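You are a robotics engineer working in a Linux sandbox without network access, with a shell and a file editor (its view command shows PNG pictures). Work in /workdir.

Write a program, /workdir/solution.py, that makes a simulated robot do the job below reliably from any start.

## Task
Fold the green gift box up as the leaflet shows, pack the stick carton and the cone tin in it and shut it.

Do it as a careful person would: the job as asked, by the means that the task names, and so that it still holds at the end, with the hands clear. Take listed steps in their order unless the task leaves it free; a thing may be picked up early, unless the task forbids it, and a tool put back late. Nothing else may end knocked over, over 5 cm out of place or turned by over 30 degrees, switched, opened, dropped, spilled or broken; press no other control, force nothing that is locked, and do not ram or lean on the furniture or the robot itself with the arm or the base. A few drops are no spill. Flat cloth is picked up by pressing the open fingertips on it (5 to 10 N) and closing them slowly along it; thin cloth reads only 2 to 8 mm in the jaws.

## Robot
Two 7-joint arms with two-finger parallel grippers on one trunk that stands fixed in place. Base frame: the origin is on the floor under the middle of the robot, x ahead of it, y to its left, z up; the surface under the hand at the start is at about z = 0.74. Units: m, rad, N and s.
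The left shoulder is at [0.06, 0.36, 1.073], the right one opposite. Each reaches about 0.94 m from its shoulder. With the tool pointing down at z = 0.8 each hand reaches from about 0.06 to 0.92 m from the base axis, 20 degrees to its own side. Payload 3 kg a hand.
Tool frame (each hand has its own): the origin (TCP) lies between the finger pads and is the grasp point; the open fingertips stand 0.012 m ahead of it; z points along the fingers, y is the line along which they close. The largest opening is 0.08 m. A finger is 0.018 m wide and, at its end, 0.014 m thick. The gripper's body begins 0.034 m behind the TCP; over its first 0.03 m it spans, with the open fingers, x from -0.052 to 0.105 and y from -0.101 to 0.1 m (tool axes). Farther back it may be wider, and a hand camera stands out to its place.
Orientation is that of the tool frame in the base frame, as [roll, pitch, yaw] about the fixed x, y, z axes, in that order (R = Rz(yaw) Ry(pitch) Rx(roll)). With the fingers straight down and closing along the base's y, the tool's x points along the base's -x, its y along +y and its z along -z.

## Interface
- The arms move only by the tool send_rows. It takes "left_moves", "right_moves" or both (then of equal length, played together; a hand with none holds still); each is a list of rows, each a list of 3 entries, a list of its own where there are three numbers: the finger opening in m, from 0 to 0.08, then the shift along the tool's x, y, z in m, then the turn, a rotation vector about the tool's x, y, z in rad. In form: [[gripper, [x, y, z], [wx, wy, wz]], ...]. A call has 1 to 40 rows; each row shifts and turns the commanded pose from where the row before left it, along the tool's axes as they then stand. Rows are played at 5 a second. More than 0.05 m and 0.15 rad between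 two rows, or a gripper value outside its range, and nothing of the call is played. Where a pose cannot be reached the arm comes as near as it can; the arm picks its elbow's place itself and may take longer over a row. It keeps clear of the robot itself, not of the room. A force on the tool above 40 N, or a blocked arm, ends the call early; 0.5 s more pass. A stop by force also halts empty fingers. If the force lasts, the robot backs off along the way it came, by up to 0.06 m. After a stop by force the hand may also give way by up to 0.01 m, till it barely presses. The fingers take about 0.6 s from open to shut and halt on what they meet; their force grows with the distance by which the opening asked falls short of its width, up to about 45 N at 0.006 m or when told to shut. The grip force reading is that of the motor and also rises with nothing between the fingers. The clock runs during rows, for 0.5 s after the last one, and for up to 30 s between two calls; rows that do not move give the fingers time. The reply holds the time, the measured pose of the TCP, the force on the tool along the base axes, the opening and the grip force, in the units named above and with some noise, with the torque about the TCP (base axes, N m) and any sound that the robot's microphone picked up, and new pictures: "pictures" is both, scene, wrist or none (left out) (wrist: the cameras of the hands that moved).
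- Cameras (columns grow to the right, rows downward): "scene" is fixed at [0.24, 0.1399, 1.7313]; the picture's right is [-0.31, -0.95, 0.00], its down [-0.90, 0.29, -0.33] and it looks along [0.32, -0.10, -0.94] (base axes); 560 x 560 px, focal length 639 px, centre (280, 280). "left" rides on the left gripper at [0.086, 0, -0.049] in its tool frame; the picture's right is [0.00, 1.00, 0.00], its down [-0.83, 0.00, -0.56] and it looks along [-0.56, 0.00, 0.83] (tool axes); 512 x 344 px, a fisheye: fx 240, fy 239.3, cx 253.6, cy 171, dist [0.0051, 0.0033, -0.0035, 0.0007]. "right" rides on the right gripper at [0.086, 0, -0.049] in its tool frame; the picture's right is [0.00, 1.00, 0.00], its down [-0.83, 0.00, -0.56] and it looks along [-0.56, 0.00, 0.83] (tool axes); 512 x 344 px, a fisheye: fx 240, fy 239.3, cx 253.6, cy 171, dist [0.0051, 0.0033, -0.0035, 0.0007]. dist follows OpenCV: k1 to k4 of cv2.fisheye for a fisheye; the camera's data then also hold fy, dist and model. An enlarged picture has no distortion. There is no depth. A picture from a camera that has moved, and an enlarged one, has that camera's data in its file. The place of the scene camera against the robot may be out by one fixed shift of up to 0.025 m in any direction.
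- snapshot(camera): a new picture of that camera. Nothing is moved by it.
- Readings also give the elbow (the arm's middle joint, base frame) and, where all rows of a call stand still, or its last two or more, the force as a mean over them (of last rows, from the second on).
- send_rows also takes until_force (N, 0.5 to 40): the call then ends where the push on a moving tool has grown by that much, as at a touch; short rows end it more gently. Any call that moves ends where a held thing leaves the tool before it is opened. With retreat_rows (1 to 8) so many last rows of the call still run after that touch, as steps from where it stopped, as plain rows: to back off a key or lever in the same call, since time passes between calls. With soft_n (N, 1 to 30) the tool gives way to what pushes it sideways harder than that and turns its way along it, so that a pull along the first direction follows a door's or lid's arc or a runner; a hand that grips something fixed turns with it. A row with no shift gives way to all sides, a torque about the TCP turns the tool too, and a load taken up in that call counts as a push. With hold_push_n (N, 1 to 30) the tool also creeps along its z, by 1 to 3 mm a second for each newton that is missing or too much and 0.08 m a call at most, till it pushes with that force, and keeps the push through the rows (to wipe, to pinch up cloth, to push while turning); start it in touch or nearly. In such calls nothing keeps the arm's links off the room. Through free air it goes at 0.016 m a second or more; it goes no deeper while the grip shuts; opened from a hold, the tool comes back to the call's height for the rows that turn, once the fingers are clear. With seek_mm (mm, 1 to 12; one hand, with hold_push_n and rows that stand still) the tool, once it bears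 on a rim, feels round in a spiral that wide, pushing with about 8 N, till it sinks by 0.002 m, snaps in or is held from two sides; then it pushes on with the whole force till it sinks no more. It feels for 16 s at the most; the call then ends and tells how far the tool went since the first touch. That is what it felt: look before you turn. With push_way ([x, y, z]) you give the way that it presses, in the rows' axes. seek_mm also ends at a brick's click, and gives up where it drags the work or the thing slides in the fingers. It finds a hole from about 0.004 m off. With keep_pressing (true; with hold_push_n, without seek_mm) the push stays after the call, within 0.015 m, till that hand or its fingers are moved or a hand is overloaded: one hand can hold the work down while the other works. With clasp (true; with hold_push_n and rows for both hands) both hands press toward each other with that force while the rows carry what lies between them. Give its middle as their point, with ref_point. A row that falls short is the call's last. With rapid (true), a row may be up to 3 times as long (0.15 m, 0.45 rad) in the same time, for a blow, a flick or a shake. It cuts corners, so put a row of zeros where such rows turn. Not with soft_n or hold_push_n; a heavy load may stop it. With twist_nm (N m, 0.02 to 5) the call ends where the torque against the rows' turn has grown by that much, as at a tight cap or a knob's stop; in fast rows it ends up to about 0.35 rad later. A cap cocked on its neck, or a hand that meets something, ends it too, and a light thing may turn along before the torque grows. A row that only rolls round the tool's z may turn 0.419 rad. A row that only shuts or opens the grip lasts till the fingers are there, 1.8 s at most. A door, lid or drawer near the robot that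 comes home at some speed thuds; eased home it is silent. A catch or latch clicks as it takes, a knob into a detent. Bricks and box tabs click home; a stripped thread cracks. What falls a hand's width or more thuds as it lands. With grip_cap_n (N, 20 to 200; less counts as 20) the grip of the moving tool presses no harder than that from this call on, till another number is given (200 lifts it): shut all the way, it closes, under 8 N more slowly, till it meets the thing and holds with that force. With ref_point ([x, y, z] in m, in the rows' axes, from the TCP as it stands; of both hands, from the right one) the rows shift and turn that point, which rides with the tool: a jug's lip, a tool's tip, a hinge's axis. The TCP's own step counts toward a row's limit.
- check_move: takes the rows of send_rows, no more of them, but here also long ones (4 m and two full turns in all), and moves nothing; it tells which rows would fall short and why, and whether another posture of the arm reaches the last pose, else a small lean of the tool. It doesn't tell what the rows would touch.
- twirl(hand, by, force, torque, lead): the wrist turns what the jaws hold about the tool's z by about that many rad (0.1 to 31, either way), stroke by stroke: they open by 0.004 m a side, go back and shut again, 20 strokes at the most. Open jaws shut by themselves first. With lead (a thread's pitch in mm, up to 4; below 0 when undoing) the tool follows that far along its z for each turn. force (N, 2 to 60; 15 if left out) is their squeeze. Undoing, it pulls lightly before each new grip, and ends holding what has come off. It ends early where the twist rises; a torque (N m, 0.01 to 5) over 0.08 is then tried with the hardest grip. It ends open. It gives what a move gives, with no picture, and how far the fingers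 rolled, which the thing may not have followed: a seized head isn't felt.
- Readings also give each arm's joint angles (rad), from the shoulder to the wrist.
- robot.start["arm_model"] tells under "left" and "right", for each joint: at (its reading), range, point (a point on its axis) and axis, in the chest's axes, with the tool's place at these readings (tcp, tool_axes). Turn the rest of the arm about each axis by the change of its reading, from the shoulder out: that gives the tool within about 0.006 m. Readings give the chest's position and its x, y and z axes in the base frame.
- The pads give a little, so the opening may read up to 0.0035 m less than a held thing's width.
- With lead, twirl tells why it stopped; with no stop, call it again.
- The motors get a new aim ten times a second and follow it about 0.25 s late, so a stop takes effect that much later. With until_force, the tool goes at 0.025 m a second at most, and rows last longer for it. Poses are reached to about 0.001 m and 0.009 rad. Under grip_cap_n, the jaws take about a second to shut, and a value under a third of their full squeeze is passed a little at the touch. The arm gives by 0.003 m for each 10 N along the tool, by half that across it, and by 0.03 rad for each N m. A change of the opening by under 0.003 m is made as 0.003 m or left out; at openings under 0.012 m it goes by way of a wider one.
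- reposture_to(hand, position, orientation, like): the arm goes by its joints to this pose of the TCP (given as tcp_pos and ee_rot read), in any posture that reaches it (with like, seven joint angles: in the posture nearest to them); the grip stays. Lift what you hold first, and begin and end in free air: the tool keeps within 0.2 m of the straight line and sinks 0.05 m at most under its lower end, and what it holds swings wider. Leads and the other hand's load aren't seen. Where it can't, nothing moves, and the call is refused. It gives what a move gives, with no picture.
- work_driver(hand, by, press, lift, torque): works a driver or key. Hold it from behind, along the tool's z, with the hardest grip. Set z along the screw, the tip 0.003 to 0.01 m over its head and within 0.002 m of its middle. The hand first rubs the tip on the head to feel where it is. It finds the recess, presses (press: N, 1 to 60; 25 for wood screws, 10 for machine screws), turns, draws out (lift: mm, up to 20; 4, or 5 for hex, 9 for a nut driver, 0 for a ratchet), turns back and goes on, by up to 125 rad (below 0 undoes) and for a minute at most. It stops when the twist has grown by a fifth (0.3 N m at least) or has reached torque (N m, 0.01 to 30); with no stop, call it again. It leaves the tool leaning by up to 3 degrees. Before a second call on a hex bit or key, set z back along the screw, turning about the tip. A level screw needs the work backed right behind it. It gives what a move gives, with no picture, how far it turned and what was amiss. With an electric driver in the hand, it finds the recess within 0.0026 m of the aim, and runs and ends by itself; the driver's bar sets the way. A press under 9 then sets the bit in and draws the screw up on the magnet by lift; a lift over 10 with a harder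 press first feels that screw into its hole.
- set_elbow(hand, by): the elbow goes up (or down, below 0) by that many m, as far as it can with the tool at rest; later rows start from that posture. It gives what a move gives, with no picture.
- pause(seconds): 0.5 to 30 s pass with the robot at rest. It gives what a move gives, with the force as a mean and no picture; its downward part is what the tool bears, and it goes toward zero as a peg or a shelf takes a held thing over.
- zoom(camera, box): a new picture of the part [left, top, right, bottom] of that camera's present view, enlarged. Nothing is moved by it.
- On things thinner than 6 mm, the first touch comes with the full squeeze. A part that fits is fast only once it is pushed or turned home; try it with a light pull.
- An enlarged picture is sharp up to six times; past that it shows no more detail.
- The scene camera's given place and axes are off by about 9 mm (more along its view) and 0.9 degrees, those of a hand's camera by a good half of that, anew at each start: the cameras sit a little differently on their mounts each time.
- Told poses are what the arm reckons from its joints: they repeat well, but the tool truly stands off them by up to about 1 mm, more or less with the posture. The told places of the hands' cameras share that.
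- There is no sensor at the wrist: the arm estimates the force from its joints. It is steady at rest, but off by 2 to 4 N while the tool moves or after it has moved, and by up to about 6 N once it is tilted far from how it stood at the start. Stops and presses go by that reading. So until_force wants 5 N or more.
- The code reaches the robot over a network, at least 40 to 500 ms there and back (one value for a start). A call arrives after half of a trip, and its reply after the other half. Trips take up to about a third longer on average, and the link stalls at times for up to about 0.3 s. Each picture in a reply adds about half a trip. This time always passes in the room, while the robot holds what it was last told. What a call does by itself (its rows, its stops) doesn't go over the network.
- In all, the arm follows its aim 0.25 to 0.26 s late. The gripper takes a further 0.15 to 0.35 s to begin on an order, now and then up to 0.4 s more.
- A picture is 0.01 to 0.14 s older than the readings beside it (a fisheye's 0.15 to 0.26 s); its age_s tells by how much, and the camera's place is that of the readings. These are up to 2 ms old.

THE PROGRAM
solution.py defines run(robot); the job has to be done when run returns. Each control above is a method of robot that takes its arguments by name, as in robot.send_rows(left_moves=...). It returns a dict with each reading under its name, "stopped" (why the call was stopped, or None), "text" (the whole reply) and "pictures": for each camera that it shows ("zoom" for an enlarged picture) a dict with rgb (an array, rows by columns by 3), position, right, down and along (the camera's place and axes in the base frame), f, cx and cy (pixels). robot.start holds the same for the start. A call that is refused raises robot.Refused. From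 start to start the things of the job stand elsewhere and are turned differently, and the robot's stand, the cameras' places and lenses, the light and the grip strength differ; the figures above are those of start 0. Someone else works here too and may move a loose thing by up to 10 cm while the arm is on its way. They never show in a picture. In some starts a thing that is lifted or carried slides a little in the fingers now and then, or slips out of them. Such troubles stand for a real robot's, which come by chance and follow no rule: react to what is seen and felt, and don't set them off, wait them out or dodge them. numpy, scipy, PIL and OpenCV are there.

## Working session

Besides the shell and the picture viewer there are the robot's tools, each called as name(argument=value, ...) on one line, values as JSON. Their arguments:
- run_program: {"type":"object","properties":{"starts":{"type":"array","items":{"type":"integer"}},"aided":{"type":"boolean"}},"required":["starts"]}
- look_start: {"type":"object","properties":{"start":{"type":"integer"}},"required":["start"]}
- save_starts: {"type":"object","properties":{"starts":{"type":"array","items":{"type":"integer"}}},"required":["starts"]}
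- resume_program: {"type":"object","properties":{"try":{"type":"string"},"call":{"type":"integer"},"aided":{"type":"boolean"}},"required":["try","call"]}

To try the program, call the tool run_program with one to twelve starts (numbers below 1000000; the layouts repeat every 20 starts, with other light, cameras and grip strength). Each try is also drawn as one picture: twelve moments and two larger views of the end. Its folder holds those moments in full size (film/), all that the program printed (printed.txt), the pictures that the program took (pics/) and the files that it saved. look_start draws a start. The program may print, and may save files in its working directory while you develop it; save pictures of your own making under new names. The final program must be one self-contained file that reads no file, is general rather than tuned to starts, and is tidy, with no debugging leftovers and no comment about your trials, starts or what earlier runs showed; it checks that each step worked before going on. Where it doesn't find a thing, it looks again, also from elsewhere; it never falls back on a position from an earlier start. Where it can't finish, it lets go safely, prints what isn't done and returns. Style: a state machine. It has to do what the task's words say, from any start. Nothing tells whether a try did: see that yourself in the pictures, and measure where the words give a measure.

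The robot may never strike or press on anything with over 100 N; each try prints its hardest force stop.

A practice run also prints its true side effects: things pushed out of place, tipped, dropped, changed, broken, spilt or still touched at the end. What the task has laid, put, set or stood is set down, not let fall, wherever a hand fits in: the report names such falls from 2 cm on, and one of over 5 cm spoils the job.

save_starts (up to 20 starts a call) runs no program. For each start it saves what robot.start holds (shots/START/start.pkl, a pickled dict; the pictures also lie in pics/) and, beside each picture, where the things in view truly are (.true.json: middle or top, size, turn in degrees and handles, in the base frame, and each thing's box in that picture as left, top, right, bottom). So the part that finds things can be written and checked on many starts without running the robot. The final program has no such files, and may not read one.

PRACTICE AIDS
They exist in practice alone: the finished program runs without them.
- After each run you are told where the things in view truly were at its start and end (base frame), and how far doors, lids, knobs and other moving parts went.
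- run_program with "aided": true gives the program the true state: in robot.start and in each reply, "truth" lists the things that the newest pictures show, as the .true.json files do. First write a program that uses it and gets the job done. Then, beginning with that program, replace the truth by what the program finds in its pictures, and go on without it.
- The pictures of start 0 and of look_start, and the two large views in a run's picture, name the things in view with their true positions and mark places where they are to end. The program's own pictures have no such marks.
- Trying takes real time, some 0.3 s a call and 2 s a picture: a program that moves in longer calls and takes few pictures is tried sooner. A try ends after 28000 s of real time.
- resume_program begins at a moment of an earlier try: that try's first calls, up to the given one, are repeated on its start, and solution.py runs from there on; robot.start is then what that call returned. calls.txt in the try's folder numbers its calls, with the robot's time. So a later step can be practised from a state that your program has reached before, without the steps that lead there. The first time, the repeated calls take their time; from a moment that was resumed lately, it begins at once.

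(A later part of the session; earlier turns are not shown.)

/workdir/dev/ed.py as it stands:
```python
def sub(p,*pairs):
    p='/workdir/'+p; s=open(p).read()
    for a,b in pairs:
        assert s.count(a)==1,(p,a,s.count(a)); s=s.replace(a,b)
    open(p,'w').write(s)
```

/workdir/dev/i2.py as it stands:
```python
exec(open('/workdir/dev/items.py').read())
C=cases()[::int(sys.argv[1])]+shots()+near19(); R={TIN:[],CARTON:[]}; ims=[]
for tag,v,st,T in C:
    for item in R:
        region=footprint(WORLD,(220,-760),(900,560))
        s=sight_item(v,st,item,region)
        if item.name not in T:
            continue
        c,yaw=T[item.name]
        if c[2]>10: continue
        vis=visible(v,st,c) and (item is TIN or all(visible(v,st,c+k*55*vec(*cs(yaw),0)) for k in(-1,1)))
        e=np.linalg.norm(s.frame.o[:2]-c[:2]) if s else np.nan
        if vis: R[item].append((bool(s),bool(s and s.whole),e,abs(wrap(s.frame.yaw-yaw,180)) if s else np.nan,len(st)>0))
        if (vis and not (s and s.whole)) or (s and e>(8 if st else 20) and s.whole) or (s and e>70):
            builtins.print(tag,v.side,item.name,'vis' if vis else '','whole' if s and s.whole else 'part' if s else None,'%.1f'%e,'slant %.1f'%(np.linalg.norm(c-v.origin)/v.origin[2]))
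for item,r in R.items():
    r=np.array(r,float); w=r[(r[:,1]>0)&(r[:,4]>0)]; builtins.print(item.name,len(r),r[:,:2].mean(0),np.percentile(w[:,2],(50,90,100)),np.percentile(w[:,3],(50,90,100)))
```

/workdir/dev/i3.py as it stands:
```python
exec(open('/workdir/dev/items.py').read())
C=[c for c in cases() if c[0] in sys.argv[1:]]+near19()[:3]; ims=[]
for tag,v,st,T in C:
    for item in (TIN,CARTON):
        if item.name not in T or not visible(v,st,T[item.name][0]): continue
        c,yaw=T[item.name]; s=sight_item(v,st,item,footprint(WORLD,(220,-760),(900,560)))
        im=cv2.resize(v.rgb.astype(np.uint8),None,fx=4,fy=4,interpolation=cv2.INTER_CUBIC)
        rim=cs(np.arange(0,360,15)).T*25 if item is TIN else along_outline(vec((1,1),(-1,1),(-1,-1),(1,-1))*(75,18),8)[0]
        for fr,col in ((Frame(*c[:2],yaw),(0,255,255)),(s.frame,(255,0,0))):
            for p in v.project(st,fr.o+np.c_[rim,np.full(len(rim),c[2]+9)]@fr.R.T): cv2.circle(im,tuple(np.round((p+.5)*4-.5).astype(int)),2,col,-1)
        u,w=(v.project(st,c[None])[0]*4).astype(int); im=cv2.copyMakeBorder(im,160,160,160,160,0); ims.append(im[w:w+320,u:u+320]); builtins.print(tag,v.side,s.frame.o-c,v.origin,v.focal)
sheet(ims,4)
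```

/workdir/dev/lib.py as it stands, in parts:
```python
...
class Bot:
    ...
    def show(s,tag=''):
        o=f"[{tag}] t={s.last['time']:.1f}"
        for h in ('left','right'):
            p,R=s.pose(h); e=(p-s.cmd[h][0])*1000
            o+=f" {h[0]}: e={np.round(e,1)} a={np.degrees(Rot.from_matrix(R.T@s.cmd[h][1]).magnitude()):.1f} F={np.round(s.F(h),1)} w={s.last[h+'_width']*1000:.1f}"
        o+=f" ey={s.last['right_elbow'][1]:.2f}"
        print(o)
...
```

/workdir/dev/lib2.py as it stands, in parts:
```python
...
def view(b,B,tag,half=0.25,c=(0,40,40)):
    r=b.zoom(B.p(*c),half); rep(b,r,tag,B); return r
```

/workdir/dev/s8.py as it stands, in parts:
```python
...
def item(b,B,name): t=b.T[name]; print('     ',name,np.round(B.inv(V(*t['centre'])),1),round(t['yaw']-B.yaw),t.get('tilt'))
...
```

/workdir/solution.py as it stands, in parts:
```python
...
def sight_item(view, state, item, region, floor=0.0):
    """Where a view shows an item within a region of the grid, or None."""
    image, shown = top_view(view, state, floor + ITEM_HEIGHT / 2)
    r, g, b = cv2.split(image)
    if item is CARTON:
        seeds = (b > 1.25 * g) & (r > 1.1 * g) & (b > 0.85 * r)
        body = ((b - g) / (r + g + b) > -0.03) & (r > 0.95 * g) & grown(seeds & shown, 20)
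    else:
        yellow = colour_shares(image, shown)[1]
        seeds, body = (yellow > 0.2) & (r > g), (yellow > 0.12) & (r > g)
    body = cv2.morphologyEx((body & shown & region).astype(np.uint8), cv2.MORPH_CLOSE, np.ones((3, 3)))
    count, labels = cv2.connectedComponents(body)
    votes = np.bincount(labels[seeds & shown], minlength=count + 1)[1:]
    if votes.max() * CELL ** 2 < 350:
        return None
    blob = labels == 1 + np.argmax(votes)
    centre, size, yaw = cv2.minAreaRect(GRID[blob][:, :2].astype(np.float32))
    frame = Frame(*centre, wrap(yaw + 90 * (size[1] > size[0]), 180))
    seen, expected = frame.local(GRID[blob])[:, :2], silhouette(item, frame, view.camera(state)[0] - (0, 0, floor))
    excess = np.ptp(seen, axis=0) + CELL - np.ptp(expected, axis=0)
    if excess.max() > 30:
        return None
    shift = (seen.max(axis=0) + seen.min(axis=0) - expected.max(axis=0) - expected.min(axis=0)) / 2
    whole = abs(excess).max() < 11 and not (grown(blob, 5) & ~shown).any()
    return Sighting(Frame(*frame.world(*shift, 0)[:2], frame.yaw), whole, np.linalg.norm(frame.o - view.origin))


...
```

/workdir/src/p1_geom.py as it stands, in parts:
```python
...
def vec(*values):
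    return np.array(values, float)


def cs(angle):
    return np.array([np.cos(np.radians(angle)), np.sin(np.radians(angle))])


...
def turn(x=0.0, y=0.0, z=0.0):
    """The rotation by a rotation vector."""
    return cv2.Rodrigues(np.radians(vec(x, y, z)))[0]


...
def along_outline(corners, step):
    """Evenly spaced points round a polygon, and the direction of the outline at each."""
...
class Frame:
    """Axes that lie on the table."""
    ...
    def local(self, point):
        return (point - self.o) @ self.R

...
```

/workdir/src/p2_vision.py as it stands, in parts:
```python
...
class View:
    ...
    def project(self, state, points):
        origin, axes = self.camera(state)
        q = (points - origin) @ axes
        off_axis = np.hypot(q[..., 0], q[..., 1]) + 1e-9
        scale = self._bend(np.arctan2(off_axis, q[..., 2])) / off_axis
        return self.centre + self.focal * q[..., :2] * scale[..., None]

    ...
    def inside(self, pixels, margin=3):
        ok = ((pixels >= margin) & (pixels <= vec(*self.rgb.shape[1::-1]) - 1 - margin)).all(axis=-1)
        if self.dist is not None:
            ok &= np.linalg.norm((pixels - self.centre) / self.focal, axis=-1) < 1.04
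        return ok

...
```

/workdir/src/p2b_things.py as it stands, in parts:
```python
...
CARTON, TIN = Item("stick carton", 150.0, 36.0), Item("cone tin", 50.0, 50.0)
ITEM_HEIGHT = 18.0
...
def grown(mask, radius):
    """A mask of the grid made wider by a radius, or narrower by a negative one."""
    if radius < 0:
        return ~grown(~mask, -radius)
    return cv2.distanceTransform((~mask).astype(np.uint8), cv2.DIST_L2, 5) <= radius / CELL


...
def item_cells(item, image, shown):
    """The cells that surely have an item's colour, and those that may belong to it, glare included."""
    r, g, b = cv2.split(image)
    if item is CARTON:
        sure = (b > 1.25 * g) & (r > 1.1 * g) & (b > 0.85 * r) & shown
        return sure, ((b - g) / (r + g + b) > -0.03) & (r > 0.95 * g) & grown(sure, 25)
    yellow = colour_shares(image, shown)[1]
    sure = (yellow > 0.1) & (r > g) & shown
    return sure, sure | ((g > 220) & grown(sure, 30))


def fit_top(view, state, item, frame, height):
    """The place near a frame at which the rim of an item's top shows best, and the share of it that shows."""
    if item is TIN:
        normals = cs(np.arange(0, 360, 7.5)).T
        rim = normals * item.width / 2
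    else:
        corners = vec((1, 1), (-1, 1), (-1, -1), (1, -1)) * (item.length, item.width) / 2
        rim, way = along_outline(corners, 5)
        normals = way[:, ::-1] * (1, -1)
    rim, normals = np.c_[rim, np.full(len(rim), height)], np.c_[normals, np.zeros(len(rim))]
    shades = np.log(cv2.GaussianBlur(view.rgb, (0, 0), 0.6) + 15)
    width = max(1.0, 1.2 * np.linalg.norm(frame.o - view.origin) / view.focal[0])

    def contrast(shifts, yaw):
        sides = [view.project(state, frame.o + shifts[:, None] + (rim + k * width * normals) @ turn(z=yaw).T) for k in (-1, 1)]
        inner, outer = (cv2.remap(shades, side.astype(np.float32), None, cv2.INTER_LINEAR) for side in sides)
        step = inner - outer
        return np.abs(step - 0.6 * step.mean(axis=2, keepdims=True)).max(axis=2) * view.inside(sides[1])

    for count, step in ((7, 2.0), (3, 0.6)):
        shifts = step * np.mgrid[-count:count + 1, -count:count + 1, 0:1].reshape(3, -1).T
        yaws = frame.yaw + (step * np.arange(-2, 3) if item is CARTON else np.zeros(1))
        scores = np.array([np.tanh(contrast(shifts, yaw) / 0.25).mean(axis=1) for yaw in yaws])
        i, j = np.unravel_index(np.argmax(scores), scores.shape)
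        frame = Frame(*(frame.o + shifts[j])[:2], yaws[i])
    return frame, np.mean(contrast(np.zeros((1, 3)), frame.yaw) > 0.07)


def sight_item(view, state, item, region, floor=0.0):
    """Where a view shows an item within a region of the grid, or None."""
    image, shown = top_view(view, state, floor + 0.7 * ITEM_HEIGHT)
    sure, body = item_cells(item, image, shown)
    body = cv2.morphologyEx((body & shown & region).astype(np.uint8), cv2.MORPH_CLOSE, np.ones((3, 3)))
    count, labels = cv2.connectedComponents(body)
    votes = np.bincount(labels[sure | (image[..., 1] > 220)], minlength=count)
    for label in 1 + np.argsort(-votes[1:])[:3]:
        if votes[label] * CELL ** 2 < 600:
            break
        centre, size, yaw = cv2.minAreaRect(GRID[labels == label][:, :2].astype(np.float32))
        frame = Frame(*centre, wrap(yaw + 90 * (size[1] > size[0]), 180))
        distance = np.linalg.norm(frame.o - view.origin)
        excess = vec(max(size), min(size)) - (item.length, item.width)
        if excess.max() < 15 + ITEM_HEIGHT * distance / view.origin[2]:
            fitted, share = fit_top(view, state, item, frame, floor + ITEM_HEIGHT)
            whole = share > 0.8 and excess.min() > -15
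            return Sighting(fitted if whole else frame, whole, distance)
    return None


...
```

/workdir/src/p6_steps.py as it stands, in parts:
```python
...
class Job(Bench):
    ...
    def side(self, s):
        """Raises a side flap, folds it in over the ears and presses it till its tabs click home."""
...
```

View /workdir/tmp/sheet.png

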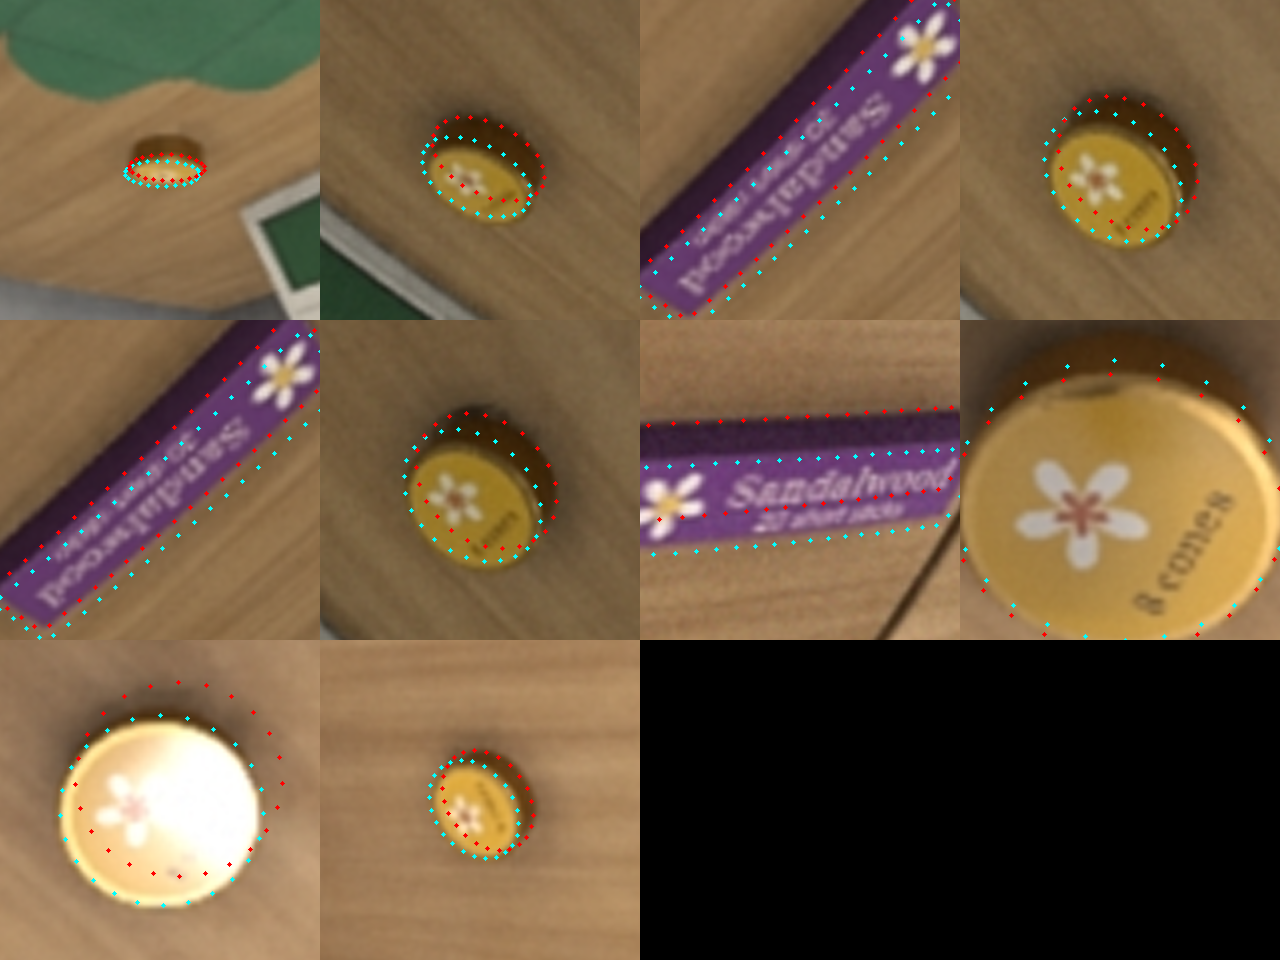

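```bash
cd /workdir && python3 - <<'E'
exec(open('dev/ed.py').read())
s=open('/workdir/src/p2b_things.py').read()
a=s.index('def fit_top('); b=s.index('def sight_item(')
s=s[:a]+'''def fit_item(view, state, item, frame, floor):
    """The place near a frame at which an item's edges show best, and the share of them that show."""
    if item is TIN:
        normals = cs(np.arange(0, 360, 7.5)).T
        rim = normals * item.width / 2
    else:
        rim, way = along_outline(vec((1, 1), (-1, 1), (-1, -1), (1, -1)) * (item.length, item.width) / 2, 5)
        normals = way[:, ::-1] * (1, -1)
    near = np.sum((frame.local(view.origin)[:2] - rim) * normals, axis=1) > 0.15 * view.origin[2]
    edges = np.insert(np.r_[rim, rim[near]], 2, floor + ITEM_HEIGHT * (np.arange(len(rim) + near.sum()) < len(rim)), axis=1)
    across = np.insert(np.r_[normals, normals[near]], 2, 0, axis=1)
    across *= max(1.0, 1.2 * np.linalg.norm(frame.o - view.origin) / view.focal[0])
    shades = np.log(cv2.GaussianBlur(view.rgb, (0, 0), 0.6) + 15)

    def contrast(shifts, yaw):
        sides = [view.project(state, frame.o + shifts[:, None] + (edges + k * across) @ turn(z=yaw).T) for k in (-1, 1)]
        inner, outer = (cv2.remap(shades, side.astype(np.float32), None, cv2.INTER_LINEAR) for side in sides)
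        step = inner - outer
        return np.abs(step - 0.5 * step.mean(axis=2, keepdims=True)).max(axis=2) * view.inside(sides[1])

    for count, step in ((7, 2.0), (3, 0.6)):
        shifts = step * np.mgrid[-count:count + 1, -count:count + 1, 0:1].reshape(3, -1).T
        yaws = frame.yaw + (step * np.arange(-2, 3) if item is CARTON else np.zeros(1))
        scores = np.array([np.tanh(contrast(shifts, yaw) / 0.2).mean(axis=1) for yaw in yaws])
        i, j = np.unravel_index(np.argmax(scores), scores.shape)
        frame = Frame(*(frame.o + shifts[j])[:2], yaws[i])
    return frame, np.mean(contrast(np.zeros((1, 3)), frame.yaw) > 0.06)


'''+s[b:]
open('/workdir/src/p2b_things.py','w').write(s)
sub('src/p2b_things.py',("fit_top(view, state, item, frame, floor + ITEM_HEIGHT)","fit_item(view, state, item, frame, floor)"),
("floor + 0.7 * ITEM_HEIGHT","floor + ITEM_HEIGHT / 2"),("excess.min() > -15","excess.min() > -20"),
("sure | ((g > 220) & grown(sure, 30))","sure | (((g > 220) | (yellow < -0.04)) & (r >= g) & grown(sure, 40))"))
E
export OMP_NUM_THREADS=1; time python3 dev/i2.py 1 | tail -50;  python3 dev/i3.py 093_start0/034 093_start0/143 093_start19/030 093_start19/230 093_start0/183
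```

```text
082_start4/054 -1 stick carton  part 72.3 slant 3.4
082_start4/065 -1 stick carton  part 81.5 slant 3.6
082_start4/068 -1 stick carton  part 72.3 slant 3.4
093_start0/088 -1 cone tin  part 374.8 slant 4.0
shot12 1 cone tin vis part 7.4 slant 1.0
cone tin 69 [1.   0.99] [2.78 6.43 7.87] [42.13 66.22 81.43]
stick carton 46 [1. 1.] [1.55 6.88 7.65] [0.6  1.45 1.6 ]
093_start0/034 -1 [ 1.7  5.8 -9. ] [330.8 310.7 255. ] [240.  239.3]
093_start0/034 1 [ 3.5  5.2 -9. ] [ 344.3 -370.5  253.3] [240.  239.3]
093_start0/143 -1 [-6.24  2.9  -9.  ] [430.  400.4 253.6] [240.  239.3]
093_start0/143 1 [ 3.3  2.9 -9. ] [ 440.6 -280.3  252.7] [240.  239.3]
093_start0/183 -1 [-6.6  2.4 -9. ] [414.  397.  253.8] [240.  239.3]
093_start0/183 1 [ 4.9  3.5 -9. ] [ 445.3 -283.   252.8] [240.  239.3]
093_start19/030 -1 [-2.5  0.  -9. ] [442.1 150.1 186.9] [240.  239.3]
19/225 1 [ 1.85  1.15 -9.  ] [ 440.8 -503.8  134.7] [240.  239.3]
19/227 1 [ 0.96  0.53 -9.  ] [ 440.8 -504.1  239.8] [240.  239.3]
19/232 1 [ 1.9 -1.2 -9. ] [ 325.5 -189.1  364.1] [240.  239.3]
real	1m3.708s
user	0m59.600s
sys	0m5.285s
```

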